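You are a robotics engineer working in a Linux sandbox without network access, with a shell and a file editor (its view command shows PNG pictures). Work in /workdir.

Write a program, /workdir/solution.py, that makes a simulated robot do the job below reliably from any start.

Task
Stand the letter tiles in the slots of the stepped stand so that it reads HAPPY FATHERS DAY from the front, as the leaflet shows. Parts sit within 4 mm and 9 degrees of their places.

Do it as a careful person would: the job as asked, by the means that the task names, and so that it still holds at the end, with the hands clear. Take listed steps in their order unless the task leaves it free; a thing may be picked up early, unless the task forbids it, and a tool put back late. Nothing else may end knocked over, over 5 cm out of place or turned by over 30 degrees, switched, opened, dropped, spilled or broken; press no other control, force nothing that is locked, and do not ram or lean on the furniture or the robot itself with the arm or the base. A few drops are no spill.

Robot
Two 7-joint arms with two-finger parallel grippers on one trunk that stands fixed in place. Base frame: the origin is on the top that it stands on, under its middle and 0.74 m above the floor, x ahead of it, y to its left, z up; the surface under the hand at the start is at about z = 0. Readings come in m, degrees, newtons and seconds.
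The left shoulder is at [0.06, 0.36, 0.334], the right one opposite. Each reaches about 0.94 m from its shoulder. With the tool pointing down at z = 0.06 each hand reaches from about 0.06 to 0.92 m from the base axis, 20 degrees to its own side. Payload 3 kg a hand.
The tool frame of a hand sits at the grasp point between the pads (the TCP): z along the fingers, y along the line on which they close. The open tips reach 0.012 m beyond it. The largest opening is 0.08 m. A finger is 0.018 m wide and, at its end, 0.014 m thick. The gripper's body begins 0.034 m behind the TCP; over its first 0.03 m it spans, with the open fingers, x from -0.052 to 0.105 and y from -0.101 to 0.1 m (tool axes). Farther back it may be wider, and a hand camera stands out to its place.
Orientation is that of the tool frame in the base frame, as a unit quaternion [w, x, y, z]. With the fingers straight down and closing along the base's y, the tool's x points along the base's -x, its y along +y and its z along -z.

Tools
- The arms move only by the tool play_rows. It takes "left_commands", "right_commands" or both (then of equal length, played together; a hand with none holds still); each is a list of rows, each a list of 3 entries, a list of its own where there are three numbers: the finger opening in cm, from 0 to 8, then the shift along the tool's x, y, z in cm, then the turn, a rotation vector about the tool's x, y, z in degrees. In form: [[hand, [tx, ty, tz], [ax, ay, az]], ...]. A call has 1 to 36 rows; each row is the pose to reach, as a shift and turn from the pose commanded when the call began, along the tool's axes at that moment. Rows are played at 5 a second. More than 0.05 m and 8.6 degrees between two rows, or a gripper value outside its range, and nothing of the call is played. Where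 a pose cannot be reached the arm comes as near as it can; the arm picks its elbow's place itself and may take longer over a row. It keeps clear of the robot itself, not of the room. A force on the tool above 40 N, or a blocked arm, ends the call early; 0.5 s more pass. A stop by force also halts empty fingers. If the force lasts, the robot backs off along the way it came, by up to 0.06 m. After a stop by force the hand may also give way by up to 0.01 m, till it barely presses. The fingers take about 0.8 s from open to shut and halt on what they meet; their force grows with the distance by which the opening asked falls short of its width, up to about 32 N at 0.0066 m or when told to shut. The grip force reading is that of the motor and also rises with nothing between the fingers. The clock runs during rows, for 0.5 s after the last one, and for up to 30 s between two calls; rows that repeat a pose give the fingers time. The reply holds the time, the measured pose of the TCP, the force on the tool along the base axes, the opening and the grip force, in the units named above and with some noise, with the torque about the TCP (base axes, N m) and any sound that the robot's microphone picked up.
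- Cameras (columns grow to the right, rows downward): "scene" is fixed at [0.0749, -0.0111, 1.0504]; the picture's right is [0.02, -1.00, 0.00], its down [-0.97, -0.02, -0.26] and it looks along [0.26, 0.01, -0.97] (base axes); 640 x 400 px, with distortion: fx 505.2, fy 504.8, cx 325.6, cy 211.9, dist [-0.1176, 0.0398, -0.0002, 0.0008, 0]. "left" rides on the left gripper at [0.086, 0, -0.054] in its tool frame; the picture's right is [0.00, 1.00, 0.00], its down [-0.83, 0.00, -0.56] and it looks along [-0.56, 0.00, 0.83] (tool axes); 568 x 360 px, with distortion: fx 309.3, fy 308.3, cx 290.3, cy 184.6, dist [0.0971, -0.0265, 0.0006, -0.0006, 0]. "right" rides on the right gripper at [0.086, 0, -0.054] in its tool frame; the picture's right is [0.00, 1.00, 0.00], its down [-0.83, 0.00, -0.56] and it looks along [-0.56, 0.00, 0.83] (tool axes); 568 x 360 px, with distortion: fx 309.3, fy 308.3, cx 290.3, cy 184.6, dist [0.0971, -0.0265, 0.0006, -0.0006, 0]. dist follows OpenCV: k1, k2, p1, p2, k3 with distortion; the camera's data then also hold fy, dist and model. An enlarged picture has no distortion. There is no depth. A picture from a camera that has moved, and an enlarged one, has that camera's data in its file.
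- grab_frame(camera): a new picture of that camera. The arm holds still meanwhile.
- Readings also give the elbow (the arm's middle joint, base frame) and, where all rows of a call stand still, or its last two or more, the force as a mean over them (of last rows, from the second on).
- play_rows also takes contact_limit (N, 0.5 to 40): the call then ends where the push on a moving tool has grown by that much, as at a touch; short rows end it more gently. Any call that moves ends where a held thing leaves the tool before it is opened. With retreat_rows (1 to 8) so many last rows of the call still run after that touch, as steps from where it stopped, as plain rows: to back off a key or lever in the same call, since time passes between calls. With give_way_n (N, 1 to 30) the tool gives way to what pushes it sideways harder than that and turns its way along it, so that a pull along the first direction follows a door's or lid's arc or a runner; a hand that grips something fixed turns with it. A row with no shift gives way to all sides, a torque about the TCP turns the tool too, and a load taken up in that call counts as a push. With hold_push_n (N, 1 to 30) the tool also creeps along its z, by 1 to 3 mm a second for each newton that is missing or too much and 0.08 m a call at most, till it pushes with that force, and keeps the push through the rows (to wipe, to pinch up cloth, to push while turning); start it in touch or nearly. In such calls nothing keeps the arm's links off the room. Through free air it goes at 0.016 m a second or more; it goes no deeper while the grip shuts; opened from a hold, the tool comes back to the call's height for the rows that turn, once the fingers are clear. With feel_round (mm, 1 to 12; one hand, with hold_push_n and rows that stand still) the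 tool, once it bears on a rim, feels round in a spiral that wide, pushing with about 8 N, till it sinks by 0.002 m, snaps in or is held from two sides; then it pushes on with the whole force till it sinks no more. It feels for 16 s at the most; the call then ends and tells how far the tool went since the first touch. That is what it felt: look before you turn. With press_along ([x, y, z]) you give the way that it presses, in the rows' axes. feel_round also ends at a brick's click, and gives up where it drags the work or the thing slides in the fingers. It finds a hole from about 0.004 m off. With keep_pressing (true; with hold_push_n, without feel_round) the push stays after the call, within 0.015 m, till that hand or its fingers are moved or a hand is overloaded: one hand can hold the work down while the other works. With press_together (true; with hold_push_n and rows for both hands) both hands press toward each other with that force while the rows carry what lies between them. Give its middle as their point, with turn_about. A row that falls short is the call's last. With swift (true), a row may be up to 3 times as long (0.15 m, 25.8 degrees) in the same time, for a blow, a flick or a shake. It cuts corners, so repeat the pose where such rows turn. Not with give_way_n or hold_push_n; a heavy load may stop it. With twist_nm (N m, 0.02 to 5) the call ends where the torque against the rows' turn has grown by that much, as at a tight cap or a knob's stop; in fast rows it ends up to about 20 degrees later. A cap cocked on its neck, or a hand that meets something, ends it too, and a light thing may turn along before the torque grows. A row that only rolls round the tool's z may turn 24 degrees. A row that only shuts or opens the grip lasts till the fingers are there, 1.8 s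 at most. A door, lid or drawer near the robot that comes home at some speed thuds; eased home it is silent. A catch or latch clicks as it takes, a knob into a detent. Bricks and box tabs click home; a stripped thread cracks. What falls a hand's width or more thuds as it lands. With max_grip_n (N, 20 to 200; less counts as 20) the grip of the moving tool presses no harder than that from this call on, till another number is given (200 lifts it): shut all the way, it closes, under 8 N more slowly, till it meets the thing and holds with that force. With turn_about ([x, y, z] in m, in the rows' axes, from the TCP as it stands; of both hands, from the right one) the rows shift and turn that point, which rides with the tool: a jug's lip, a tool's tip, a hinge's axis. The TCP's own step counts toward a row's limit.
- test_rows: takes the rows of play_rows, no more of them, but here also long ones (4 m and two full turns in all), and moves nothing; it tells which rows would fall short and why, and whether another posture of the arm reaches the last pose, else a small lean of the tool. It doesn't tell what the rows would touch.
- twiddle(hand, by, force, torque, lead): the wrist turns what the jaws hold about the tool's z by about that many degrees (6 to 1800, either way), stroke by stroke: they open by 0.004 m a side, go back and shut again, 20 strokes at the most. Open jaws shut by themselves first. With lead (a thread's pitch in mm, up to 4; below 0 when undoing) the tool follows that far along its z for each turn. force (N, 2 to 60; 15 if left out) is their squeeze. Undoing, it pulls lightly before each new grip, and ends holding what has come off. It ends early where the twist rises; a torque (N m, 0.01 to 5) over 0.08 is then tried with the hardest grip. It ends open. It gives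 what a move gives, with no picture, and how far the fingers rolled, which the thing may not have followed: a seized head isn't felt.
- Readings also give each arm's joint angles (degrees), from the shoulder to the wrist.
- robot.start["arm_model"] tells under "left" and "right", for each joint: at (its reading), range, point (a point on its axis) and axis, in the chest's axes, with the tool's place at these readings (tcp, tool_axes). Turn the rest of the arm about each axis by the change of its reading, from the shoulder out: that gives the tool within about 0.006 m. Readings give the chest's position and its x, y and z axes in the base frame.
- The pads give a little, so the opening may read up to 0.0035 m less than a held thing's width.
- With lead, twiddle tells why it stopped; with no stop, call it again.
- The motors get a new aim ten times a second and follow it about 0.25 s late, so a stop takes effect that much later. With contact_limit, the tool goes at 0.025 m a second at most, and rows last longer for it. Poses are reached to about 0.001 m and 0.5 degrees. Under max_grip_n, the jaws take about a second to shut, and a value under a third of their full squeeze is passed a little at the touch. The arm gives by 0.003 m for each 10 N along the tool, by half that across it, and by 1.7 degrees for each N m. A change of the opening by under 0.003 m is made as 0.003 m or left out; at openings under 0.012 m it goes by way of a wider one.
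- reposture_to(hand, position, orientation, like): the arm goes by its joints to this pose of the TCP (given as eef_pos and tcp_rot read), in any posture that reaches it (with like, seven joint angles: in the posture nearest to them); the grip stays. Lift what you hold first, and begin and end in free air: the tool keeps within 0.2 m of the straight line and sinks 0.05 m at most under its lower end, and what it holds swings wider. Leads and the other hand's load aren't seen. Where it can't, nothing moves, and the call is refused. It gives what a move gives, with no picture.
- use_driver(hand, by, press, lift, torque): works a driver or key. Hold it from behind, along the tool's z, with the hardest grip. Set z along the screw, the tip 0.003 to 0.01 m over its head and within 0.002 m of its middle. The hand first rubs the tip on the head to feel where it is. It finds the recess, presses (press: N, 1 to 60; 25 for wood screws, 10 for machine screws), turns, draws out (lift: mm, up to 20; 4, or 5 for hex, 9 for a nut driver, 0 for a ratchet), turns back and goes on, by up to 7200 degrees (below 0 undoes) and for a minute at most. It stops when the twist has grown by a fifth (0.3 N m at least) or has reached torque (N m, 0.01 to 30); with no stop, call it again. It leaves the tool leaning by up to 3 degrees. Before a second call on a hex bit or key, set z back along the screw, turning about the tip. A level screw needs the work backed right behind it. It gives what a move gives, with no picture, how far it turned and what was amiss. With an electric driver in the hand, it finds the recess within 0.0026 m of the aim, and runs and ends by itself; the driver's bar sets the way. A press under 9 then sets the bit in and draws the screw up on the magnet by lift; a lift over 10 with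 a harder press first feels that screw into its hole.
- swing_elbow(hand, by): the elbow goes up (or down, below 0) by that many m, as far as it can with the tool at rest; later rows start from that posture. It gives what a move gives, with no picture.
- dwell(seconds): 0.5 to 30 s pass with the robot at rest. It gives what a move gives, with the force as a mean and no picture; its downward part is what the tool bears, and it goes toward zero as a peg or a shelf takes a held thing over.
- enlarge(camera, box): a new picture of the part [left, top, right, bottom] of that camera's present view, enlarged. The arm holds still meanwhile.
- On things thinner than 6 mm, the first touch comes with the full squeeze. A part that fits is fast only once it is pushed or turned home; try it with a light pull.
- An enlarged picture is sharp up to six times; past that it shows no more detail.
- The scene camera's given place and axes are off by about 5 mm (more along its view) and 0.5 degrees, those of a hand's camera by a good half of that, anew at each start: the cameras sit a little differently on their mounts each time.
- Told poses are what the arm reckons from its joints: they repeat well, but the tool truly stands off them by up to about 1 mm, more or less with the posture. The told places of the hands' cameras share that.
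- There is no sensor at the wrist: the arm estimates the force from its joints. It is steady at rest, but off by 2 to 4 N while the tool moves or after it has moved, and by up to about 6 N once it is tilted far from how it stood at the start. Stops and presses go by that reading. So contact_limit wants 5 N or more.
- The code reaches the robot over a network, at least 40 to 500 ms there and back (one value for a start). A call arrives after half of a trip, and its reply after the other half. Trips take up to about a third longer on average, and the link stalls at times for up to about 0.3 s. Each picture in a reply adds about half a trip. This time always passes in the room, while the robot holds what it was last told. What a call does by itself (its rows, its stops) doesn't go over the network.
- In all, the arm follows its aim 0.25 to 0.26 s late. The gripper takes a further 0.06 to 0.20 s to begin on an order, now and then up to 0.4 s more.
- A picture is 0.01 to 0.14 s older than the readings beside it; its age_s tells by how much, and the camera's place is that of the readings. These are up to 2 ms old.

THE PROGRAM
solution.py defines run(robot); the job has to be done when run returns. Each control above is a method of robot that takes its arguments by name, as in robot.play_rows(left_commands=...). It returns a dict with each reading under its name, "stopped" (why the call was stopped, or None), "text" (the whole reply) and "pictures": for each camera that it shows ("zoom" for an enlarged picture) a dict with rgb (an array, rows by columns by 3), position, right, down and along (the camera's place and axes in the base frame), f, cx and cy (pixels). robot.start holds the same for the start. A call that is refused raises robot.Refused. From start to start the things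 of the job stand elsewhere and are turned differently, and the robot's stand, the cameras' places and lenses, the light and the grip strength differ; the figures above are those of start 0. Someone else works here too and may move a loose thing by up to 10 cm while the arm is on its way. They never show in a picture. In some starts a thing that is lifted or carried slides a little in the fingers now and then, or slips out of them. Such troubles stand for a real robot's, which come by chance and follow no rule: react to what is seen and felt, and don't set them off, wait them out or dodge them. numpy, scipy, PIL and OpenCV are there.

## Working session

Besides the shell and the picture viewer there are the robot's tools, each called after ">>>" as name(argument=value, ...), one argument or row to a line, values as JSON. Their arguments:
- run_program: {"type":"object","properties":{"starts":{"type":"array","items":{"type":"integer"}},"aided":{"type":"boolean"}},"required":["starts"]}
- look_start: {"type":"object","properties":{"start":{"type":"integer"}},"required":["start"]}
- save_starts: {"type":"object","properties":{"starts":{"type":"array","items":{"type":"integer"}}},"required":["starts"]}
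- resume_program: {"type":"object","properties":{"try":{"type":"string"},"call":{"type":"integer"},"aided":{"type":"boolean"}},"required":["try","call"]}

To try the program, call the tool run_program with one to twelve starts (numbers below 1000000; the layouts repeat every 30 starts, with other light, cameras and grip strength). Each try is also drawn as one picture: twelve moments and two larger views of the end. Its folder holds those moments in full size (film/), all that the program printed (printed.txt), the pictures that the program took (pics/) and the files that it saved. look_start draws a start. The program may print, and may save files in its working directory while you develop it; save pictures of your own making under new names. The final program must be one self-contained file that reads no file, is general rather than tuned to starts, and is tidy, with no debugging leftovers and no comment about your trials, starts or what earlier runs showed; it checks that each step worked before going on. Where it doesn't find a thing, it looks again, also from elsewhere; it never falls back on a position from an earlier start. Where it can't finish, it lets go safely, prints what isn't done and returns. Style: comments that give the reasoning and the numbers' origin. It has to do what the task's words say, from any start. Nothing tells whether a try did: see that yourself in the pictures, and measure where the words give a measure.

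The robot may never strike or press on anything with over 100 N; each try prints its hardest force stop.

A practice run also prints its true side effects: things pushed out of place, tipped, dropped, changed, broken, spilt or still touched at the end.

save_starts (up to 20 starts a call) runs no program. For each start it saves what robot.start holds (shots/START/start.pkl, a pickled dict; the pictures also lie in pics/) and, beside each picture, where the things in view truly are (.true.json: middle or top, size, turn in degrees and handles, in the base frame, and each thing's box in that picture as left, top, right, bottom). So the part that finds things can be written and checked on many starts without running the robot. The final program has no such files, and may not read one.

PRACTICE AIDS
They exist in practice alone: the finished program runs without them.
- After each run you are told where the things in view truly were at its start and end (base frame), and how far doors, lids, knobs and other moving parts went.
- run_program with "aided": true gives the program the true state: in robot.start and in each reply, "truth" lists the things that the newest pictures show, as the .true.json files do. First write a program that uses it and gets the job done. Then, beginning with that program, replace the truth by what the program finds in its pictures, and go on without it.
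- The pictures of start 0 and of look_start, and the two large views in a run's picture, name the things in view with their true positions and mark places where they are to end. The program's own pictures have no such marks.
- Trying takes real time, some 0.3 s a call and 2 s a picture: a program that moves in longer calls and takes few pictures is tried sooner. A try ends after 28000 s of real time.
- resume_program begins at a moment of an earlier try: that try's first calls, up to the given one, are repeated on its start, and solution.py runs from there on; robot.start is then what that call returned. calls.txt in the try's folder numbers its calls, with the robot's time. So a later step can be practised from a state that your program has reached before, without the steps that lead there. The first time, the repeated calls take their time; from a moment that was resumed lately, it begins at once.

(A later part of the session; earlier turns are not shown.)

```bash
cd /workdir; cat src/50_tiles.py src/55_scene.py src/60_arm.py
```

```text
# ------------------------------------------------------------------------------ finding the tiles

# The paints as log(red / green) and log(blue / green); then the table, and wood in light and shade.
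PAINTS = dict(H=(0.88, -0.08), A=(0.16, -0.95), P=(-0.3, 0.47), Y=(-0.55, -0.48), F=(0.33, 0.53),
              T=(0.66, -0.6), E=(-0.7, 0.02), R=(0.54, 0.2))
GROUNDS = ((0.0, 0.0), (0.19, -0.27), (0.3, -0.42), (0.42, -0.55))
DARK_INK = "AD"
FLIPS = pose(np.array([np.diag(d) for d in ((1, 1, 1), (-1, -1, 1), (-1, 1, -1), (1, -1, -1))]))
RESTING = pose(np.array([np.eye(3), turn("x", 180), turn("y", 90), turn("y", -90),
                         turn("x", 90), turn("x", -90)]))


def face_points(axis, counts):
    """The middles of a grid of patches on the tile's face across that axis, on its + side."""
    return grid(*[[1.0] if k == axis else (np.arange(n) + 0.5) / n * 2 - 1
                  for k, n in enumerate(counts)]) * TILE


FACES = [face_points(axis, (8, 2, 10)) for axis in range(3)]


def tile_outline(eye):
    """The tile's edges that the eye sees. An edge between two faces is left out where one of
    them is seen at a grazing angle, as it would be mistaken for the outline next to it."""
    edges = []
    for k, (i, j) in enumerate(((1, 2), (0, 2), (0, 1))):
        for a, b in itertools.product((-1, 1), repeat=2):
            start = TILE.copy()
            start[[i, j]] *= a, b
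            facing = ((eye - start) * np.sign(start))[[i, j]] / np.linalg.norm(eye)
            if facing.max() > 0 and not 0 < facing.min() < 0.25:
                edges += edge(start, start * (1 - 2 * np.eye(3)[k]), 3 if k == 1 else 10)
    return np.array(edges)


class Evidence:
    """For one view and letter, how much each pixel looks like such a tile, from -1 to 1."""

    def __init__(self, view, letter, room, distance):
        self.view, self.millimetre = view, 0.001 * view.focal[0] / distance
        self.depth = np.minimum(view.depth(room.solids() + TABLE), 10)
        paint = self.paint(letter, room).astype(np.float32)
        stroke = cv2.getStructuringElement(cv2.MORPH_ELLIPSE, (int(3 * self.millimetre) * 2 + 1,) * 2)
        paint = cv2.morphologyEx(paint, cv2.MORPH_CLOSE, stroke)     # paints the letter over
        # Tiles that are known already, and the fingers, speak neither for nor against a pose;
        # nor do the leaflet's paper and the letters of the others for a white tile.
        known = view.hand + room.tile_boxes(letter)
        if letter == "D":
            known += room.leaflet + room.tile_boxes()
        self.image = blur((2 * paint - 1) * view.valid * np.isinf(view.depth(known)), 0.7)

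    def paint(self, letter, room):
        tones = self.view.tones()
        hue = tones[..., ::2] - tones[..., 1:2]
        if letter in PAINTS:
            near = [np.exp(-((hue - np.float32(c)) ** 2).sum(2) / 0.04) + 1e-30
                    for c in (PAINTS[letter], *PAINTS.values(), *GROUNDS)]
            return near[0] / sum(near[1:])
        # Black and white have no hue; they stand out by brightness from what is round them.
        tint, light = np.linalg.norm(hue, axis=2), tones.max(2)
        light = light - cv2.medianBlur((light * 40).astype(np.uint8), 151) / 40
        if letter == "S":
            return ramp(tint, 0.36, 0.24) * ramp(light, -0.45, -0.7)
        # Wood throws half its tint on a white face. On the table, the shaded side of a white
        # tile is as grey as the table, so grey counts as undecided there.
        on_wood = cv2.erode(np.isfinite(self.view.depth(room.woodwork())) * 1.0, np.ones((5, 5)))
        wood_tint = np.median(tint[on_wood > 0]) if on_wood.sum() > 5000 else 0.33
        return (ramp(tint / wood_tint, 0.8, 0.55) * ramp(light, -0.65, -0.45)
                * (0.45 + 0.55 * np.maximum(on_wood, ramp(light, 0.08, 0.18))))

    def spots(self):
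        """The evidence without specks, and without areas far larger than a tile. Smeared over
        35 mm, a tile's own evidence comes to 0.2 at most."""
        large = blur(np.maximum(self.image, 0), 35 * self.millimetre)
        return np.minimum(blur(self.image, 1.5 * self.millimetre), ramp(large, 0.4, 0.25))

    def at(self, points, image):
        """The evidence at points, and whether they are in open view."""
        pixels = self.view.project(points)
        depth = (points - self.view.eye) @ self.view.frame[:3, 2]
        seen = ramp(sample(self.depth, pixels) - depth, -0.003, -0.001)
        return sample(image, pixels) * seen, seen

    def cover(self, frames):
        """The evidence summed over the outline of a tile at each pose, and the area of that."""
        eye = apply(inverse(frames), self.view.eye[None])[:, 0]
        total, area = 0, 0
        for axis, face in enumerate(FACES):
            points = face * np.where(np.arange(3) == axis, np.sign(eye), 1)[:, None]
            patch = (4 * TILE.prod() / TILE[axis] / len(face)
                     * np.maximum(abs(eye[:, axis]) - TILE[axis], 0) / np.linalg.norm(eye, axis=1))
            value, seen = self.at(apply(frames, points), self.image)
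            total, area = total + patch * value.sum(1), area + patch * seen.sum(1)
        return total, area


def match_tile(evidence, seeds, doubt, room, prior=None):
    """Fit a tile to its colour and then to the edges. Gives its pose and a grade: the share of
    its edges that are found, lessened where its inside has the wrong colour."""
    def score(frames):
        return sum(e.cover(frames)[0] for e in evidence)

    def solids(frame):
        return room.solids() + TABLE

    views = [e.view for e in evidence]
    rough, _ = climb(score, seeds, doubt, keep=min(len(seeds), 24))
    frame, share, _ = fit(views, tile_outline, rough, doubt, solids, (0.002, 0.001, 0.001), prior)
    total, area = np.sum([e.cover(frame[None]) for e in evidence], 0)[:, 0]
    return frame, share * ramp(total / max(area, 2e-4), -0.3, 0.2)


def search_tiles(views, letter, count, room, cells, liking=1.0, least=0.5, in_rack=False):
    """Up to `count` tiles of that letter that aren't known yet. The cells of space that have
    the tile's colour in the views that see them are tried in turn, the best liked first."""
    evidence = [Evidence(view, letter, room, view.eye[2]) for view in views]
    value, seen = np.sum([e.at(cells, e.spots()) for e in evidence], 0)
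    votes = np.maximum(value / (seen + 1), 0) * liking
    rng, found = np.random.default_rng(0), []
    for _ in range(count + 4):
        place = cells[votes.argmax()]
        if votes.max() < 0.03 or sum(grade > 0.75 for _, grade in found) == count:
            break
        near = sorted(evidence, key=lambda e: np.linalg.norm(e.view.eye - place))
        near = [e for e in near if e.view.at(e.view.valid, place[None])[0] > 0.5][:3]
        places = place + rng.normal(size=(3000, 3)) * 0.009
        spins = turn("z", rng.uniform(0, 180, len(places)))
        if in_rack:
            seeds = pose(spins, places * [1, 1, 0] + UP * (RACK_FLOOR + TILE[2]))
        else:
            seeds = room.laid_down(pose(spins, places) @ RESTING[rng.integers(6, size=len(places))])
        frame, grade = match_tile(near, seeds, level_doubt(0.003, 10), room)
        if not in_rack:
            # It may also lean on something. That is believed only if it fits clearly better.
            seeds = pose(Rotation.random(len(places), random_state=0).as_matrix(), places)
            leaning = match_tile(near, np.r_[frame[None], seeds], free_doubt(0.004, 12), room)
            if leaning[1] > grade + 0.1:
                frame, grade = leaning
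        votes[np.linalg.norm((cells - place) * [1, 1, 0.5], axis=1) < 0.015] = 0
        if grade > least and all(difference(frame, other)[0] > 0.02 for other, _ in found):
            found.append((frame, grade))
            votes[Boxes(frame, TILE).distance(cells) < 0.012] = 0
    return sorted(found, key=lambda f: -f[1])[:count]


def glyph(letter):
    """The letter in plain strokes, as on a tile's face at a pixel a millimetre: 20 mm high,
    17 mm wide, and 5 mm above the middle."""
    page = np.zeros((200, 200), np.uint8)
    cv2.putText(page, letter, (30, 160), cv2.FONT_HERSHEY_SIMPLEX, 5, 255, 22)
    x, y, width, height = cv2.boundingRect(page)
    ink = cv2.resize(page[y:y + height, x:x + width], (18, 20), interpolation=cv2.INTER_AREA)
    return blur(np.pad(ink, ((7, 17), (7, 7))) * (-1.0 if letter in DARK_INK else 1.0), 1.2)


def read_face(view, frame, letter, solids):
    """How well the front of a tile at this pose shows the letter, as a correlation: 0.65 or more
    for the right one, 0.4 at most for one that is upside down. None if the view misses the face."""
    face = grid(np.arange(0.0215, -0.022, -0.001), [-TILE[1]], np.arange(-0.0155, 0.016, 0.001))
    face = face[:, ::-1]
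    way = view.eye - frame[:3, 3]
    seen = view.sees(apply(frame, face), solids) & (abs(face) < TILE - [0.003, -1, 0.003]).all(1)
    ink = glyph(letter).ravel()
    if -way @ frame[:3, 1] < 0.25 * np.linalg.norm(way) or ink[seen].sum() / ink.sum() < 0.8:
        return None
    light = view.at(view.tones().mean(2), apply(frame, face))
    # A letter makes the logarithm of the brightness vary by 0.15 or more; shading makes far less.
    return np.corrcoef(light[seen], ink[seen])[0, 1] * ramp(light[seen].std(), 0.05, 0.1)

# ------------------------------------------------------------------------------- what is known


class Tile:
    def __init__(self, letter, frame):
        self.letter = letter
        self.frame = frame          # where it was last seen or held
        self.resting = True         # whether it is known to rest there now
        self.read = False           # whether its letter has told which way round it is
        self.handled = False
        self.slot = None            # set once it is seen to be home

    def orient(self, views, solids):
        """Of the four ways round that look alike in outline, take the one that the letter
        shows. If the supposed front is blank, the letter must be on the other face."""
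        marks = np.array([[read_face(view, self.frame @ flip, self.letter, solids)
                           for view in views] for flip in FLIPS], float)
        marks = np.where(np.isnan(marks), -np.inf, marks).max(1)
        if marks.max() > 0.5:
            self.frame, self.read = self.frame @ FLIPS[marks.argmax()], True
        elif not self.read and -np.inf < marks[0] and marks[[0, 2]].max() < 0.25:
            self.frame = self.frame @ FLIPS[1]

    def put(self, frame):
        """Note a pose from its outline, taking it to have turned as little as may be."""
        self.frame = min(frame @ FLIPS, key=lambda other: difference(other, self.frame)[1])


class Room:
    """The things on the table."""

    def __init__(self):
        self.stand, self.racks, self.leaflet = None, Boxes(), Boxes()
        self.tiles, self.spots = [], np.zeros((0, 3))
        # Until the table has been seen, all of it is taken to be as high as the leaflet.
        self.unseen = Boxes.spanning((0.3, 0.9, -0.9, 0.9, 0, 0.27))

    def filled(self):
        return [tile.slot for tile in self.tiles if tile.slot]

    def woodwork(self):
        return self.racks + (Boxes() if self.stand is None else STAND_BOXES.moved(self.stand))

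    def tile_boxes(self, letter=None):
        frames = [tile.frame for tile in self.tiles if tile.resting and letter in (None, tile.letter)]
        return Boxes(frames, [TILE] * len(frames))

    def solids(self):
        return self.woodwork() + self.leaflet + self.tile_boxes()

    def obstacles(self):
        return self.solids() + self.unseen + TABLE + ROBOT

    @contextlib.contextmanager
    def without(self, tile):
        """For a while, a tile is not in its own way."""
        resting, tile.resting = tile.resting, False
        try:
            yield
        finally:
            tile.resting = resting

    def laid_down(self, frames):
        """Level poses, each brought to rest on what is under its middle. Of those that stand
        on end over woodwork, every other one is taken to be in a slot."""
        frames, wood = frames.copy(), self.woodwork()
        floor, depth = np.zeros(len(frames)), np.zeros(len(frames))
        for frame, half in zip(wood.frames, wood.halves):
            over = Boxes(frame, half).distance(frames[:, :3, 3] * [1, 1, 0]) < 0.001
            floor[over] = 2 * half[2]
            depth[over] = min(SLOT_DEPTH, 2 * half[2] - RACK_FLOOR)
        sunk = (abs(frames[:, 2, 2]) > 0.9) & (np.arange(len(frames)) % 2 == 0)
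        frames[:, 2, 3] = floor - sunk * depth + abs(frames[:, 2, :3]) @ TILE
        return frames

# ------------------------------------------------------------------------------------- the arms

SIDES = ("left", "right")
SHOULDER = np.array([0.06, 0.36, 0.334])        # the left one
UPPER_ARM, FOREARM = 0.3266, 0.3928             # these four lengths follow from the arm model
WRIST_OFFSET, WRIST_BEHIND = 0.088, 0.207
CAMERA_AT, CAMERA_SLANT = np.array([0.086, 0.0, -0.054]), 34.0
TRAVEL = 0.125                                  # 14 mm over the tiles of the top step
HIGH = 0.40                                     # clear over the leaflets
PALM = Boxes.spanning(
    (-0.025, 0.025, -0.101, 0.101, -0.055, -0.033), (-0.032, 0.032, -0.103, 0.103, -0.105, -0.055),
    (-0.052, -0.028, -0.018, 0.018, -0.081, -0.044), (0.025, 0.085, -0.015, 0.015, -0.092, -0.062),
    (-0.05, 0.05, -0.05, 0.05, -0.16, -0.1), (-0.065, 0.065, -0.065, 0.065, -0.27, -0.16),
) + Boxes(pose(turn("y", -CAMERA_SLANT), (0.093, 0, -0.065)), (0.013, 0.014, 0.013))
# The robot keeps its hands this far from the feet of its arms (octagons here) and from its mast.
ROBOT = Boxes([pose(turn("z", angle), (SHOULDER[0], side * SHOULDER[1], 0.08))
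               for angle in (0, 45, 90, 135) for side in (-1, 1)],
              [(0.115, 0.0476, 0.08)] * 8) + Boxes.spanning((-0.1, 0.06, -0.06, 0.06, 0, 1.0))


class Mishap(Exception):
    """A step didn't work. The message tells what was seen or felt."""


def fingers(narrow, wide):
    """The space that the fingers take while they move between two openings."""
    parts = ((0.009, 0.014, -0.006, 0.012), (0.0095, 0.02, -0.015, -0.006),
             (0.011, 0.027, -0.034, -0.015))        # half width, thickness, from z, to z
    return Boxes.spanning(*[(-x, x, side * narrow / 2, side * (wide / 2 + thick), z0, z1)
                            for x, thick, z0, z1 in parts for side in (-1, 1)])


def shoulder(side):
    return SHOULDER * [1, 1 if side == "left" else -1, 1]


def posture(side, tools):
    """Joints 4 to 7 (degrees) for tool poses, with the elbow up, as the arm likes to hold it.
    Each angle of joint 7 gives the wrist a place and so the forearm a direction; the right
    one is that at which the forearm is square to the axis of joint 6."""
    angles = np.arange(-225, 135, 4.0)
    x, y, z, at = np.moveaxis(tools[:, None, :3].astype(np.float32), 3, 0)
    cos, sin = (f(np.radians(angles))[:, None].astype(np.float32) for f in (np.cos, np.sin))
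    offset = -cos * x - np.sign(shoulder(side)[1]) * sin * y
    wrist = at - WRIST_BEHIND * z - WRIST_OFFSET * offset - shoulder(side)
    far, flat = np.linalg.norm(wrist, axis=2), np.linalg.norm(wrist[..., :2], axis=2)
    out = wrist * [1, 1, 0] / flat[..., None]

    def corner(a, b, opposite):
        return np.arccos(np.clip((a * a + b * b - opposite * opposite) / (2 * a * b), -1, 1))

    # The elbow's crank sets the forearm's axis 12.1 degrees off the line from elbow to wrist,
    # and makes joint 4 read 26.7 degrees when the arm is stretched.
    slope = np.arctan2(wrist[..., 2], flat) - corner(FOREARM, far, UPPER_ARM) - np.radians(12.1)
    forearm = out * np.cos(slope)[..., None] + UP * np.sin(slope)[..., None]
    axis = np.cross(offset, z)
    skew = (forearm * axis).sum(2)
    joints = np.degrees([np.radians(206.7) - corner(UPPER_ARM, FOREARM, far),
                         np.arccos(np.clip((axis * np.cross(UP, out)).sum(2), -1, 1)),
                         np.arctan2((forearm * offset).sum(2), (forearm * z).sum(2)),
                         np.radians(angles) + 0 * far])
    best = np.where(skew * np.roll(skew, -1, 1) <= 0, joints[1], np.inf).argmin(1)
    return joints[:, np.arange(len(tools)), best]


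def strain(side, tools):
    """0 for poses that the arm reaches with ease, more near its limits, inf beyond them. Past
    about 160 degrees at joint 4 the arm comes close to itself and swings its elbow aside."""
    parts = [posture(side, tools[i:i + 2000]) for i in range(0, len(tools), 2000)]
    q4, q5, q6, q7 = np.concatenate(parts, 1) if parts else np.zeros((4, 0))
    within = (45 < q4) & (q4 < 166) & (q5 < 100) & (-22 < q6) & (q6 < 165) & (-198 < q7) & (q7 < 108)
    return np.where(within, ramp(q4, 152, 166) + 0.3 * ramp(q4, 70, 45) + 0.5 * ramp(q5, 50, 100)
                    + 0.3 * ramp(q6, 5, -22) + 0.3 * ramp(abs(q7 + 45), 135, 153), np.inf)


def line(start, goal, step=0.045, degrees=7.5):
    """Poses along the straight way, the start left out."""
    far, angle = difference(start, goal)
    count = int(max(far / step, angle / degrees)) + 1
    share = np.arange(1, count + 1)[:, None] / count
    return start @ nudge(share * step_of(inverse(start) @ goal))


def sweep(side, start, goal, step=0.045, degrees=7.5):
    """Like line, but the hand spins the way round that keeps joint 7 within its range. The
    orientation is split into a yaw and a lean, and each goes evenly from end to end."""
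    ends = []
    for tool, q7 in zip((start, goal), posture(side, np.array([start, goal]))[3]):
        axis = np.cross(-UP, tool[:3, 2])
        lean = axis / np.sinc(np.arccos(np.clip(-tool[2, 2], -1, 1)) / np.pi)
        ahead = -Rotation.from_rotvec(-lean).apply(tool[:3, 0])
        out = tool[:3, 3] - shoulder(side)
        near = np.arctan2(out[1], out[0]) + np.sign(shoulder(side)[1]) * np.radians(q7)
        yaw = near + (np.arctan2(ahead[1], ahead[0]) - near + np.pi) % (2 * np.pi) - np.pi
        ends.append(np.r_[tool[:3, 3], lean, yaw])
    change = ends[1] - ends[0]
    count = int(max(np.linalg.norm(change[:3]) / step,
                    np.degrees(np.linalg.norm(change[3:6]) + abs(change[6])) / degrees)) + 1
    way = ends[0] + np.arange(1, count + 1)[:, None] / count * change
    return nudge(way[:, :6]) @ pose(pointing_down(np.degrees(way[:, 6])))


class Arm:
    def __init__(self, robot, side):
        self.robot, self.side, self.camera = robot, side, Camera()
        self.note(robot.start)
        self.aim, self.opening = self.tool, 0.08    # what was last commanded
        self.grip = None                            # the width of the tile that is held
        self.load = Boxes()                         # that tile, in the tool's axes
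        self.parked = False

    def note(self, reply):
        w, x, y, z = reply[f"{self.side}_tcp_rot"]
        self.tool = pose(Rotation.from_quat([x, y, z, w]).as_matrix(), reply[f"{self.side}_eef_pos"])
        self.width = reply[f"{self.side}_grip_width"]

    def photo(self):
        picture = self.robot.grab_frame(camera=self.side)["pictures"][self.side]
        # A millimetre wider than they are, as the camera's place is only that well known.
        shape = fingers(self.width - 0.001, self.width + 0.002).moved(self.tool)
        return View(picture, self.camera, shape)

    def rows(self, path):
        steps = [step_of(inverse(self.aim) @ tool) for tool in path]
        return {f"{self.side}_commands": [
            [100 * self.opening, (100 * s[:3]).tolist(), np.degrees(s[3:]).tolist()] for s in steps]}

    def reaches(self, path):
        return "fall short" not in self.robot.test_rows(**self.rows(path[:36]))["text"]

    def holds(self):
        """The pads give by up to 3.5 mm."""
        return self.grip is not None and -0.0045 < self.width - self.grip < 0.0015

    def play(self, path, **options):
        """Follow the poses; False if a touch ended that early."""
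        for first in range(0, len(path), 20):       # so that a call turns by less than 180 degrees
            part = path[first:first + 20]
            reply = self.robot.play_rows(**self.rows(part), **options)
            self.note(reply)
            far, angle = difference(self.tool, part[-1])
            arrived = not reply["stopped"] and far < 0.003 and angle < 2
            # Rows count from the commanded pose, which isn't told. Each arrival scatters by
            # 0.3 mm about it, so half of a miss is put down to a wrong idea of that pose.
            self.aim = (part[-1] @ nudge(step_of(inverse(part[-1]) @ self.tool) / 2)
                        if arrived else self.tool)
            if self.grip and ("left the tool" in (reply["stopped"] or "") or not self.holds()):
                self.grip = None
                raise Mishap("the tile left the fingers")
            if not arrived:
                return False
        return True

    def feel(self, *goals, limit=7):
        """Go straight to the poses, slowly and ready to stop at a touch. The force reading is
        off by up to 4 N in motion, so the limit can't be much lower."""
        path = [line(a, b, 0.01, 3) for a, b in zip((self.aim,) + goals, goals)]
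        return self.play(np.concatenate(path), contact_limit=limit)

    def set_fingers(self, opening):
        self.opening = opening
        self.play(np.array([self.aim] * 2))

    def shape(self):
        return PALM + fingers(self.width, max(self.width, self.opening)) + self.load

    def lifted(self, tool, shape, extra=0.0):
        """The pose straight above, at which the lowest point is at the height for travel."""
        return raised(tool, max(0, TRAVEL + extra - shape.moved(tool).corners()[:, 2].min()))

    def way(self, start, goal, obstacles, shape):
        """Ways up, across and down that keep clear of the obstacles, as their four corners.
        Nothing on the table overhangs, so the space above a clear pose is clear."""
        for extra in (0, 0.03, 0.08, 0.16, HIGH - TRAVEL):
            up, over = (self.lifted(tool, shape, extra) for tool in (start, goal))
            if shape.gap(sweep(self.side, up, over, 0.02), obstacles).min() > 0.008:
                yield start, up, over, goal

    def path(self, corners, *pace):
        start, up, over, goal = corners
        legs = (line(start, up, *pace), sweep(self.side, up, over, *pace), line(over, goal, *pace))
        ends = zip(corners, corners[1:])
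        return np.concatenate([leg for leg, (a, b) in zip(legs, ends) if not np.allclose(a, b)]
                              or [goal[None]])

    def route(self, start, goal, obstacles, shape, before=()):
        """The first way that the robot agrees to go (after the poses `before`), or None."""
        for corners in self.way(start, goal, obstacles, shape):
            if self.reaches(list(before) + list(self.path(corners, 0.15, 45))):
                return corners
        return None

    def go(self, goal, obstacles):
        """Travel to a pose in free air; False, with nothing moved, if there is no way."""
        corners = self.route(self.aim, goal, obstacles, self.shape())
        if corners is None:
            return False
        self.parked = False
        if not self.play(self.path(corners)):
            raise Mishap("the arm stopped on its way")
        return True
```

```bash
cd /workdir; cat src/70_plan.py
```

```text
# ------------------------------------------------------------------------ choosing grips and moves

PLAY = 0.010            # the fingers open this much wider than the tile, to take it and to let go
# How far above its seat a tile may be let go. Between two neighbours there is no room for the
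# fingers, so the tile is held by its top 7.5 mm, set 2.5 mm into the slot and left to sink home.
LET_GO = np.array([0.001, 0.003, 0.005, 0.0065, 0.0075, 0.0085, 0.009])


def all_grips():
    """Tool poses in the tile's axes, with the widths gripped and costs: little contact costs
    more, and so does a grip in which the camera can't see the tile's letter."""
    pad = grid(np.linspace(-0.0085, 0.0085, 18), [0], np.linspace(-0.0055, 0.0115, 18))
    tips = np.array([[-0.009, 0, 0.012], [0.009, 0, 0.012]])
    grips = []
    for closing, entry, across in itertools.permutations(range(3)):
        # A tile that lies flat leaves the fingertips 1.2 mm over the table.
        depths = (0.0068,) if entry == 1 else (0.0075, 0.014)
        shifts = (0,) if across == 1 else np.array([-1, 0, 1]) * (TILE[across] - 0.008)
        for side, hand, lean, depth, shift in itertools.product(
                (-1, 1), (-1, 1), (0, -10, 10, -20, 20, -30, 30, -45, 45, -60, 60), depths, shifts):
            y, z = np.eye(3)[closing] * hand, -np.eye(3)[entry] * side
            rot = np.c_[np.cross(y, z), y, z] @ turn("y", lean)
            at = z * (depth - TILE[entry] - (tips @ rot.T @ z).max())
            points = pad @ rot.T + at
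            sunk = points[abs(points[:, entry]) < TILE[entry]]
            slide = np.eye(3)[across] * (shift - sunk[:, across].mean())
            area = (abs(sunk + slide) < TILE)[:, [entry, across]].all(1).sum()      # square mm
            blind = -(rot @ CAMERA_AT + at)[1] < 0.03
            grips.append((pose(rot, at + slide), 2 * TILE[closing],
                          25 / area + 0.2 * blind + 0.4 * (closing == 1)))
    return [np.array(column) for column in zip(*grips)]


GRIPS, GRIP_WIDTHS, GRIP_COSTS = all_grips()


def hand_costs(tools, widths, obstacles, least=0.0005):
    """For each tool pose, and the left and the right arm, what speaks against opening and
    closing the fingers there; inf where the hand has no room or the arm can't reach."""
    lean = np.degrees(np.arccos(np.clip(-tools[:, 2, 2], -1, 1)))
    gap = np.full(len(tools), -1.0)
    for width in np.unique(widths):
        some = np.nonzero((widths == width) & (lean < 62))[0]
        shape = PALM + fingers(width, width + PLAY)
        some = some[shape.gap(tools[some], TABLE, least) >= least]
        gap[some] = shape.gap(tools[some], obstacles, 0.006)
    costs, fits = np.full((len(tools), 2), np.inf), gap >= least
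    costs[fits] = np.stack([strain(side, tools[fits]) for side in SIDES], 1)
    return costs + (0.5 * (lean / 45) ** 2 + 0.3 * ramp(gap, 0.006, 0.001)
                    + 2 * ramp(gap, 0.0008, -0.001))[:, None]


class Planner:
    """Ranks the moves that bring a tile to a slot. A move takes the tile with one grip and puts
    it into the slot or on the table; each costs 1 and what speaks against its two ends."""

    def __init__(self, room, slot):
        self.obstacles, self.spots = room.obstacles(), room.spots
        self.seat = room.stand @ seat(slot)
        self.into_slot = self.slot_costs(GRIPS, GRIP_WIDTHS)[0]

    def slot_costs(self, grips, widths, least=0.0005):
        """The cost of ending in the slot for each grip and arm, and where to let go."""
        tools = (raised(self.seat, LET_GO)[:, None] @ grips).reshape(-1, 4, 4)
        costs = hand_costs(tools, np.tile(widths, len(LET_GO)), self.obstacles, least)
        costs = costs.reshape(len(LET_GO), -1, 2) + 0.6 * ramp(LET_GO, 0, 0.009)[:, None, None] ** 2
        return costs.min(0), LET_GO[costs.argmin(0)]

    def table_costs(self, places, grips, widths):
        tools = (places[:, None] @ grips).reshape(-1, 4, 4)
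        costs = hand_costs(tools, np.tile(widths, len(places)), self.obstacles)
        return costs.reshape(len(places), len(grips), 2)

    def table(self):
        """Ways to rest a tile on the roomiest spots of the table, and the cost from each of them
        to the slot. That is worked back from the slot, for up to four more moves."""
        free = Boxes(*[a[self.obstacles.frames[:, 2, 3] > 0]
                       for a in (self.obstacles.frames, self.obstacles.halves)]).distance(self.spots)
        merit = np.where(free > 0.03, np.minimum(free, 0.1) + 0.3 * np.minimum(self.spots[:, 0], 0.3), 0)
        places = [np.zeros((0, 4, 4))]
        while len(places) <= 8 and merit.max(initial=0) > 0:
            spot = self.spots[merit.argmax()]
            merit[np.linalg.norm(self.spots - spot, axis=1) < 0.07] = 0
            places.append((level_poses(spot[:1], spot[1:2], np.arange(0, 360, 30))[:, None]
                           @ RESTING).reshape(-1, 4, 4))
        places = np.concatenate(places)
        places[:, 2, 3] = abs(places[:, 2, :3]) @ TILE
        there = self.table_costs(places, GRIPS, GRIP_WIDTHS)
        holding, onward = self.into_slot, np.full(len(places), np.inf)
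        for _ in range(4):
            # The higher a tile stands, the sooner it topples.
            onward = 1 + 10 * places[:, 2, 3] + (there + holding + GRIP_COSTS[:, None]).min((1, 2))
            by_table = (there + onward[:, None, None]).min(0, initial=np.inf)
            holding = np.minimum(self.into_slot, by_table)
        return places, there, onward

    def taking(self, frame):
        """The cost of taking a tile at that pose with each grip and arm. The open fingers come
        down straight, so they have to miss the tile on that way."""
        costs = hand_costs(frame @ GRIPS, GRIP_WIDTHS, self.obstacles) + GRIP_COSTS[:, None]
        for width, height in itertools.product(np.unique(GRIP_WIDTHS), (0.01, 0.02, 0.035)):
            some = np.nonzero((GRIP_WIDTHS == width) & np.isfinite(costs).any(1))[0]
            shape = PALM + fingers(width + PLAY, width + PLAY)
            costs[some[shape.gap(raised(frame @ GRIPS[some], height), Boxes(frame, TILE)) < 0.001]] = np.inf
        return 1 + costs

    def moves(self, frame, by_table):
        """(cost, arm, grip's number, pose to put the tile in, whether that is the slot)."""
        taking = self.taking(frame)
        found = [(cost, side, grip, self.seat, True)
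                 for (grip, side), cost in np.ndenumerate(taking + self.into_slot) if cost < np.inf]
        if by_table:
            places, there, onward = self.table
            costs = taking + there + onward[:, None, None]
            for place, grip, side in zip(*np.unravel_index(np.argsort(costs, None)[:300], costs.shape)):
                if costs[place, grip, side] < np.inf:
                    found.append((costs[place, grip, side], side, grip, places[place], False))
        return sorted(found, key=lambda move: move[0])

    def table_places(self, side, grip, width):
        """The best places on the table for a tile that is held already."""
        places, _, onward = self.table
        costs = self.table_costs(places, grip[None], np.array([width]))[:, 0, side]
        order = np.argsort(costs + np.minimum(onward, 20))
        return places[order[np.isfinite(costs[order])]]
```

```bash
cd /workdir; cat src/80_job.py
```

```text
# -------------------------------------------------------------------------------------- the job

# Every other slot of a row comes first, while the fingers have room on both sides of it.
ORDER = sorted(SLOTS, key=lambda slot: (slot[0], slot[1] % 2, slot[1]))
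MIDDLE = np.array([0.38, 0.0, 0.0])             # of the part of the table that both arms reach
PARK = np.array([0.28, 0.74, HIGH])             # the left hand's place out of the other's way


class Job:
    def __init__(self, robot):
        self.arms = [Arm(robot, side) for side in SIDES]
        self.arm, self.room = self.arms[1], Room()

    # ---- looking

    def park(self, arm):
        place = pose(pointing_down(0), PARK * np.sign(shoulder(arm.side)))
        if not arm.parked and not arm.go(place, self.room.obstacles()):
            raise Mishap(f"the {arm.side} arm has no way out")
        arm.parked = True

    def use(self, arm):
        if arm is not self.arm:
            self.park(self.arm)
            self.arm = arm

    def look(self, target, distance, yaw=0.0, slant=25.0, either=True):
        """A view of the target, along about that yaw and that many degrees off straight down.
        The other arm takes it if this one can't."""
        options = grid(np.arange(-180, 180, 15), np.arange(5, 60, 8), (1, 1.2, 1.5))
        yaws, slants = yaw + options[:, 0], options[:, 1]
        rots = pointing_down(yaws, CAMERA_SLANT - slants)
        eyes = target - rots @ turn("y", -CAMERA_SLANT)[:, 2] * distance * options[:, 2:]
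        tools, obstacles = pose(rots, eyes - rots @ CAMERA_AT), self.room.obstacles()
        costs = abs(options[:, 0]) / 45 + abs(slants - slant) / 20 + 3 * (options[:, 2] - 1)
        costs += 2 * np.isfinite(self.room.woodwork().first_hit(target + 0.002 * UP, eyes))
        for arm in sorted(self.arms, key=lambda arm: arm is not self.arm)[:1 + either]:
            total = costs + strain(arm.side, tools)
            total[arm.shape().gap(tools, obstacles) < 0.02] = np.inf
            for _ in range(8):
                best = total.argmin()
                if total[best] == np.inf:
                    break
                self.use(arm)
                if arm.go(tools[best], obstacles):
                    return arm.photo()
                total[np.linalg.norm(eyes - eyes[best], axis=1) < 0.05] = np.inf
        raise Mishap("no arm can look at that place")

    def others(self):
        """What may hide a part of the stand."""
        loose = [tile.frame for tile in self.room.tiles if tile.resting and not tile.slot]
        return (self.room.leaflet + Boxes(loose, [TILE] * len(loose))
                + self.arm.load.moved(self.arm.tool))

    def set_stand(self, stand):
        self.room.stand = stand
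        for tile in self.room.tiles:
            if tile.slot:
                tile.frame = stand @ seat(tile.slot)

    def locate_stand(self):
        """Find the stand anew from high above, wherever it is; gives that view."""
        filled = self.room.filled()
        for shift in ((0, 0, 0), (-0.06, 0.1, 0), (-0.06, -0.1, 0)):
            view = self.look(MIDDLE + shift, 0.56, slant=13, either=False)
            if not view.camera.cast.any():      # most of this picture is the grey table
                tones = np.log(blur(view.rgb, 2) + 1).reshape(-1, 3)
                view.camera.cast = np.median(tones - tones[:, 1:2], 0)
            stand, share, _ = fit_stand(view, find_stand(view, filled), level_doubt(0.004, 2),
                                        self.others(), filled)
            if share > 0.5:
                self.set_stand(stand)
                return view
        raise Mishap("the stand isn't to be seen")

    def calibrate(self, top):
        """The camera sits some millimetres off its told place. Its true place is the one that
        makes the stand come out the same from all sides. False if the views don't agree."""
        stand, views, traces = self.room.stand, [top], []
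        inward = -np.sign(shoulder(self.arm.side)[1])
        for yaw, slant in ((-45, 20), (45, 35), (135, 15)):
            views.append(self.look(stand[:3, 3] + UP * STEP_TOP[1], 0.29, inward * yaw, slant, False))
        for view in views:
            traces += fit_stand(view, find_stand(view, (), stand), free_doubt(0.005, 0.5),
                                self.room.leaflet, ())[2]
        stand, change, share = adjust(views, traces, stand, level_doubt(0.01, 2), free_doubt(0.004, 0.4))
        if share > 0.85:
            top.camera.mount = top.camera.mount @ change
            self.set_stand(stand)
        return share > 0.85

    def map_table(self, top):
        room = self.room
        views = [top]
        for shift in (0, 0.15, -0.15):
            room.racks = find_racks(views[0], room.stand)
            views.append(self.look(MIDDLE + (0.18, shift, 0.08), 0.45, slant=29, either=False))
            room.leaflet = find_leaflet(views, room.woodwork())
            if room.leaflet is not None and len(room.racks.frames) == 2:
                break
            room.leaflet = Boxes()
            views[0] = self.locate_stand()
        else:
            raise Mishap("the racks and the leaflet aren't to be seen")
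        # Other things stand beside the racks and behind the leaflet: the hands keep high there.
        across = room.racks.corners()[:, 1]
        room.unseen = Boxes.spanning((-0.1, 0.9, across.max() + 0.12, 0.9, 0, 0.28),
                                     (room.leaflet.corners()[:, 0].max(), 0.9, -0.9, 0.9, 0, 0.6))
        room.spots = bare_spots(views[0], room.solids())

    def survey(self):
        """Calibrate both cameras, and find everything. Each looks at the rack across from it."""
        room, views = self.room, []
        self.park(self.arms[0])
        for arm in self.arms[::-1]:
            self.use(arm)
            for _ in range(3):
                top = self.locate_stand()
                if not len(room.leaflet.frames):
                    self.map_table(top)
                if self.calibrate(top):
                    break
            else:
                raise Mishap("the views of the stand don't agree")
            inward = -np.sign(shoulder(arm.side)[1])
            rack = max(room.racks.frames[:, :3, 3], key=lambda place: inward * place[1])
            views += [self.look(rack + 0.02 * UP, 0.3, inward * yaw, slant, False)
                      for yaw, slant in ((45, 30), (110, 20))]
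        cells = apply(room.racks.frames, grid(np.arange(-0.1, 0.1, 0.004), np.arange(-0.085, 0.085, 0.004),
                                              (0.025, 0.038))).reshape(-1, 3)
        letters = "".join(WORDS)
        for letter in sorted(set(letters), reverse=True):
            found = search_tiles(views, letter, letters.count(letter), room, cells, in_rack=True)
            for number in range(letters.count(letter)):
                # Until its letter is read, a tile is taken to stand upright and face the robot.
                tile = Tile(letter, pose(turn("z", -90), MIDDLE))
                tile.resting = number < len(found)
                if tile.resting:
                    tile.put(found[number][0])
                    tile.orient(views, room.solids())
                room.tiles.append(tile)

    def find(self, tile):
        """Look for a tile that isn't where it was: round there first, then all over the table."""
        room, last = self.room, tile.frame[:3, 3] * [1, 1, 0]
        places = sorted(grid((0.22, 0.42), (-0.3, 0, 0.3), [0]), key=lambda p: np.linalg.norm(p - last))
        for place in [last] + places:
            views = [self.look(place, 0.34, yaw, 15) for yaw in (-60, 60)]
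            cells = place + grid(*[np.arange(-0.2, 0.2, 0.006)] * 2, np.arange(0.005, 0.12, 0.006))
            liking = 0.3 + np.exp(-((cells - last)[:, :2] ** 2).sum(1) / 0.12 ** 2)
            for frame, _ in search_tiles(views, tile.letter, 2, room, cells, liking, 0.3):
                top = frame[:3, 3] + UP * (abs(frame[2, :3]) @ TILE)
                views = [self.look(top, 0.18, yaw, 28) for yaw in (-100, 0, 100)]
                cells = frame[:3, 3] + grid(*[np.arange(-0.03, 0.03, 0.004)] * 3)
                for frame, _ in search_tiles(views, tile.letter, 1, room, cells):
                    tile.put(frame)
                    tile.orient(views, room.solids())
                    tile.resting = tile.handled = True
                    return
        raise Mishap(f"the {tile.letter} isn't to be seen")

    def see(self, tile, view, doubt, lifts=(0,)):
        """Refine a tile's pose in a view; False if it isn't there. It may be higher or lower."""
        with self.room.without(tile):
            distance = np.linalg.norm(view.eye - tile.frame[:3, 3])
            evidence = Evidence(view, tile.letter, self.room, distance)
            seeds = raised(tile.frame, np.repeat(lifts, 6 // len(lifts)))
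            frame, grade = match_tile([evidence], seeds, doubt, self.room, tile.frame)
            if grade > 0.5:
                tile.frame = frame
                tile.orient([view], self.room.solids())
        return grade > 0.5

    # ---- handling

    def choose(self, slot):
        """A tile for the slot and its next move, as the robot has agreed to make it."""
        letter, options = WORDS[slot[0]][slot[1]], []
        for tile in self.room.tiles:
            if tile.letter == letter and tile.resting and not tile.slot:
                with self.room.without(tile):
                    planner = Planner(self.room, slot)
                direct = min([move[0] for move in planner.moves(tile.frame, False)], default=np.inf)
                # A tile that is on its way goes on. Of two that can go straight to the slot the
                # more awkward is taken, as later slots are harder to get at.
                options.append(((not tile.handled, direct > 3.3, -min(direct, 3.3)), tile, planner))
        options.sort(key=lambda option: option[0])
        for by_table in (False, True):
            for _, tile, planner in options:
                refused = []
                for cost, side, grip, place, into_slot in planner.moves(
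                        tile.frame, by_table or tile.handled):
                    if len(refused) == 30 or cost > 3.6 and not (by_table or tile.handled):
                        break
                    ends = tile.frame @ GRIPS[grip], raised(place, 0.009) @ GRIPS[grip]
                    if any(side == other and far < 0.004 and angle < 5 for other, tool in refused
                           for far, angle in (difference(tool, end) for end in ends)):
                        continue
                    problem = self.rehearse(self.arms[side], ends, GRIP_WIDTHS[grip], planner)
                    if problem is None:
                        return tile, planner, self.arms[side], grip, place, into_slot
                    refused.append((side, problem))
        return None

    def rehearse(self, arm, ends, width, planner):
        """None if the robot agrees to go to both poses in turn; else the one it won't go to."""
        self.use(arm)
        start, before, shape = arm.aim, [], PALM + fingers(width, width + PLAY)
        for end in ends:
            corners = arm.route(start, end, planner.obstacles, shape, before)
            if corners is None:
                return end
            start, before = end, arm.path(corners, 0.15, 45)
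        return None

    def pick(self, tile, planner, grip):
        arm, width = self.arm, GRIP_WIDTHS[grip]
        arm.opening = 0.06
        if not arm.go(raised(tile.frame @ GRIPS[grip], 0.06), self.room.obstacles()):
            raise Mishap("the hand can't get over the tile")
        before = tile.frame
        if not self.see(tile, arm.photo(), np.array([0.003, 0.003, 0.0003, 0.02, 0.02, 0.08])):
            tile.resting = False
            raise Mishap(f"the {tile.letter} isn't where it was")
        tool = tile.frame @ GRIPS[grip]
        if (difference(before, tile.frame)[1] > 90
                or np.isinf(hand_costs(tool[None], np.array([width]), planner.obstacles, -0.0005)).all()):
            raise Mishap(f"the {tile.letter} needs another grip")
        arm.opening = width + PLAY
        arm.play(np.r_[line(arm.aim, raised(tool, 0.06)), line(raised(tool, 0.06), raised(tool, 0.025), 0.02)])
        tile.resting, tile.handled = False, True
        if not arm.feel(tool):
            raise Mishap(f"the fingers met something on their way to the {tile.letter}")
        arm.set_fingers(0)
        arm.grip = width
        if not arm.holds():
            arm.grip = None
            raise Mishap(f"the fingers closed to {1000 * arm.width:.0f} mm on the {tile.letter}")
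        # The fingers push the tile to their middle and square to their pads.
        held = inverse(arm.tool) @ tile.frame
        axis = held[:3, abs(held[1, :3]).argmax()]
        held = stepped(held, np.r_[0, -held[1, 3], 0, np.cross(axis * np.sign(axis[1]), (0, 1, 0))])
        arm.load = Boxes(held, TILE)
        if not arm.feel(raised(arm.aim, 0.012), limit=15):
            raise Mishap(f"the {tile.letter} is caught")

    def measure(self, tile, view):
        """Find how the tile sits in the fingers now. It slides downward, if at all."""
        arm = self.arm
        for doubt in (np.array([0.0007, 0.0007, 0.003, 0.04, 0.04, 0.02]), free_doubt(0.003, 12)):
            tile.frame = arm.tool @ arm.load.frames[0]
            if self.see(tile, view, doubt, (0, -0.004, -0.008)):
                arm.load = Boxes(inverse(arm.tool) @ tile.frame, TILE)
                return
        raise Mishap(f"the {tile.letter} isn't to be seen in the fingers")

    def local_stand(self, view):
        """The stand as this view shows it, errors of the arm's posture and all, so that they
        cancel against those of the tile in the same view. None if it isn't where it was."""
        doubt = np.array([0.001, 0.001, 0.0003, 0.002, 0.002, 0.006])
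        stand, share, _ = fit_stand(view, self.room.stand, doubt, self.others(), self.room.filled())
        return stand if share > 0.6 else None

    def insert(self, tile, planner, slot):
        """Put the held tile into the slot and let go; False if this grip can't do that."""
        arm, side = self.arm, self.arms.index(self.arm)
        height, misses = None, 0
        for _ in range(10):
            grip = inverse(arm.load.frames[0])
            costs, let_go = planner.slot_costs(grip[None], np.array([arm.grip]), -0.001)
            if costs[0, side] == np.inf or misses == 3:
                return False
            end = raised(planner.seat, let_go[0, side]) @ grip
            near = raised(planner.seat, SLOT_DEPTH + 0.004) @ grip
            if height is None:
                # First from the height of travel, where it does no harm if the stand has moved.
                height = max(0.02, arm.lifted(near, arm.shape())[2, 3] - near[2, 3])
                if not arm.go(raised(near, height), planner.obstacles):
                    return False
            elif height > 0:
                height = 0
                arm.feel(pose(near[:3, :3], np.r_[near[:2, 3], arm.aim[2, 3]]), near)
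            elif difference(arm.tool, near)[0] > 0.008:
                arm.feel(raised(near, 0.004), near)
            elif arm.feel(near, end, limit=6) and arm.tool[2, 3] < end[2, 3] + 0.0012:
                self.release(tile, raised(planner.seat, 0))
                return True
            else:
                misses += 1
                arm.play(line(arm.aim, near, 0.005))
            view = arm.photo()
            self.measure(tile, view)
            stand = self.local_stand(view)
            if stand is None:
                self.locate_stand()
                planner, height = Planner(self.room, slot), None
            else:
                planner.seat = stand @ seat(slot)
        return False

    def set_down(self, tile, places):
        """Stand or lay the held tile on the first of these places that the arm can get to."""
        arm, obstacles = self.arm, self.room.obstacles()
        for place in places[:20]:
            tool = place @ inverse(arm.load.frames[0])
            if arm.route(arm.aim, tool, obstacles, arm.shape()) and arm.go(raised(tool, 0.03), obstacles):
                break
        else:
            raise Mishap(f"there is no place to set the {tile.letter} down")
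        self.measure(tile, arm.photo())
        tool = place @ inverse(arm.load.frames[0])
        arm.feel(raised(tool, 0.015), tool, limit=6)
        self.release(tile, place)

    def release(self, tile, place):
        arm = self.arm
        width, arm.grip, arm.load = arm.grip, None, Boxes()
        tile.frame = place
        arm.set_fingers(width + PLAY)
        arm.play(line(arm.aim, raised(arm.aim, 0.02), 0.01))
        arm.opening = 0.06
        arm.play(line(arm.aim, raised(arm.aim, 0.045)))
        tile.resting = self.see(tile, arm.photo(), np.array([0.001, 0.001, 0.002, 0.04, 0.04, 0.04]), (0, 0.005))
        if not tile.resting:
            raise Mishap(f"the {tile.letter} didn't stay where it was put")

    def claim(self, tile):
        """Count a tile as home if it is within half of what the task allows of a free seat."""
        for slot in SLOTS:
            far, angle = difference(tile.frame, self.room.stand @ seat(slot))
            if WORDS[slot[0]][slot[1]] == tile.letter and far < 0.0025 and angle < 6:
                tile.slot, tile.frame = slot, self.room.stand @ seat(slot)

    def advance(self, slot):
        """Make one move toward filling the slot."""
        for tile in self.room.tiles:
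            if not tile.resting and tile.letter == WORDS[slot[0]][slot[1]]:
                self.find(tile)
                self.claim(tile)
                return
        choice = self.choose(slot)
        if choice is None:
            raise Mishap("no grip brings a tile to the slot")
        tile, planner, arm, grip, place, into_slot = choice
        try:
            self.pick(tile, planner, grip)
            if into_slot and self.insert(tile, planner, slot):
                self.claim(tile)
                return
            places = planner.table_places(self.arms.index(arm), inverse(arm.load.frames[0]), arm.grip)
            self.set_down(tile, places if into_slot else np.r_[place[None], places])
        except Mishap:
            self.withdraw(tile)
            raise

    def withdraw(self, tile):
        """After a mishap: open the hand, over a support if it still holds the tile, and rise."""
        arm = self.arm
        if len(arm.load.frames):
            tile.frame = arm.tool @ arm.load.frames[0]
        if arm.grip:
            with contextlib.suppress(Mishap):
                arm.feel(raised(arm.aim, -arm.shape().moved(arm.aim).corners()[:, 2].min()), limit=6)
        arm.grip, arm.load = None, Boxes()
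        arm.set_fingers(min(0.08, max(arm.opening, arm.width + PLAY)))
        arm.play(line(arm.aim, arm.lifted(arm.aim, arm.shape()), 0.02))

    def work(self):
        tries = dict.fromkeys(ORDER, 0)
        while True:
            waiting = [slot for slot in ORDER if slot not in self.room.filled() and tries[slot] < 12]
            if not waiting:
                return
            slot = min(waiting, key=lambda slot: tries[slot] // 8)
            tries[slot] += 1
            try:
                self.advance(slot)
            except Mishap as mishap:
                print(f"{WORDS[slot[0]]}, letter {slot[1] + 1}: {mishap}")


def run(robot):
    job = Job(robot)
    try:
        job.survey()
        job.work()
        job.park(job.arm)
    except (Mishap, robot.Refused) as trouble:
        print("Stopped:", trouble)
    missing = [f"{WORDS[row][place]} of {WORDS[row]}" for row, place in SLOTS
               if (row, place) not in job.room.filled()]
    print("Not in place: " + ", ".join(missing) if missing else "The stand reads " + " ".join(WORDS))
```

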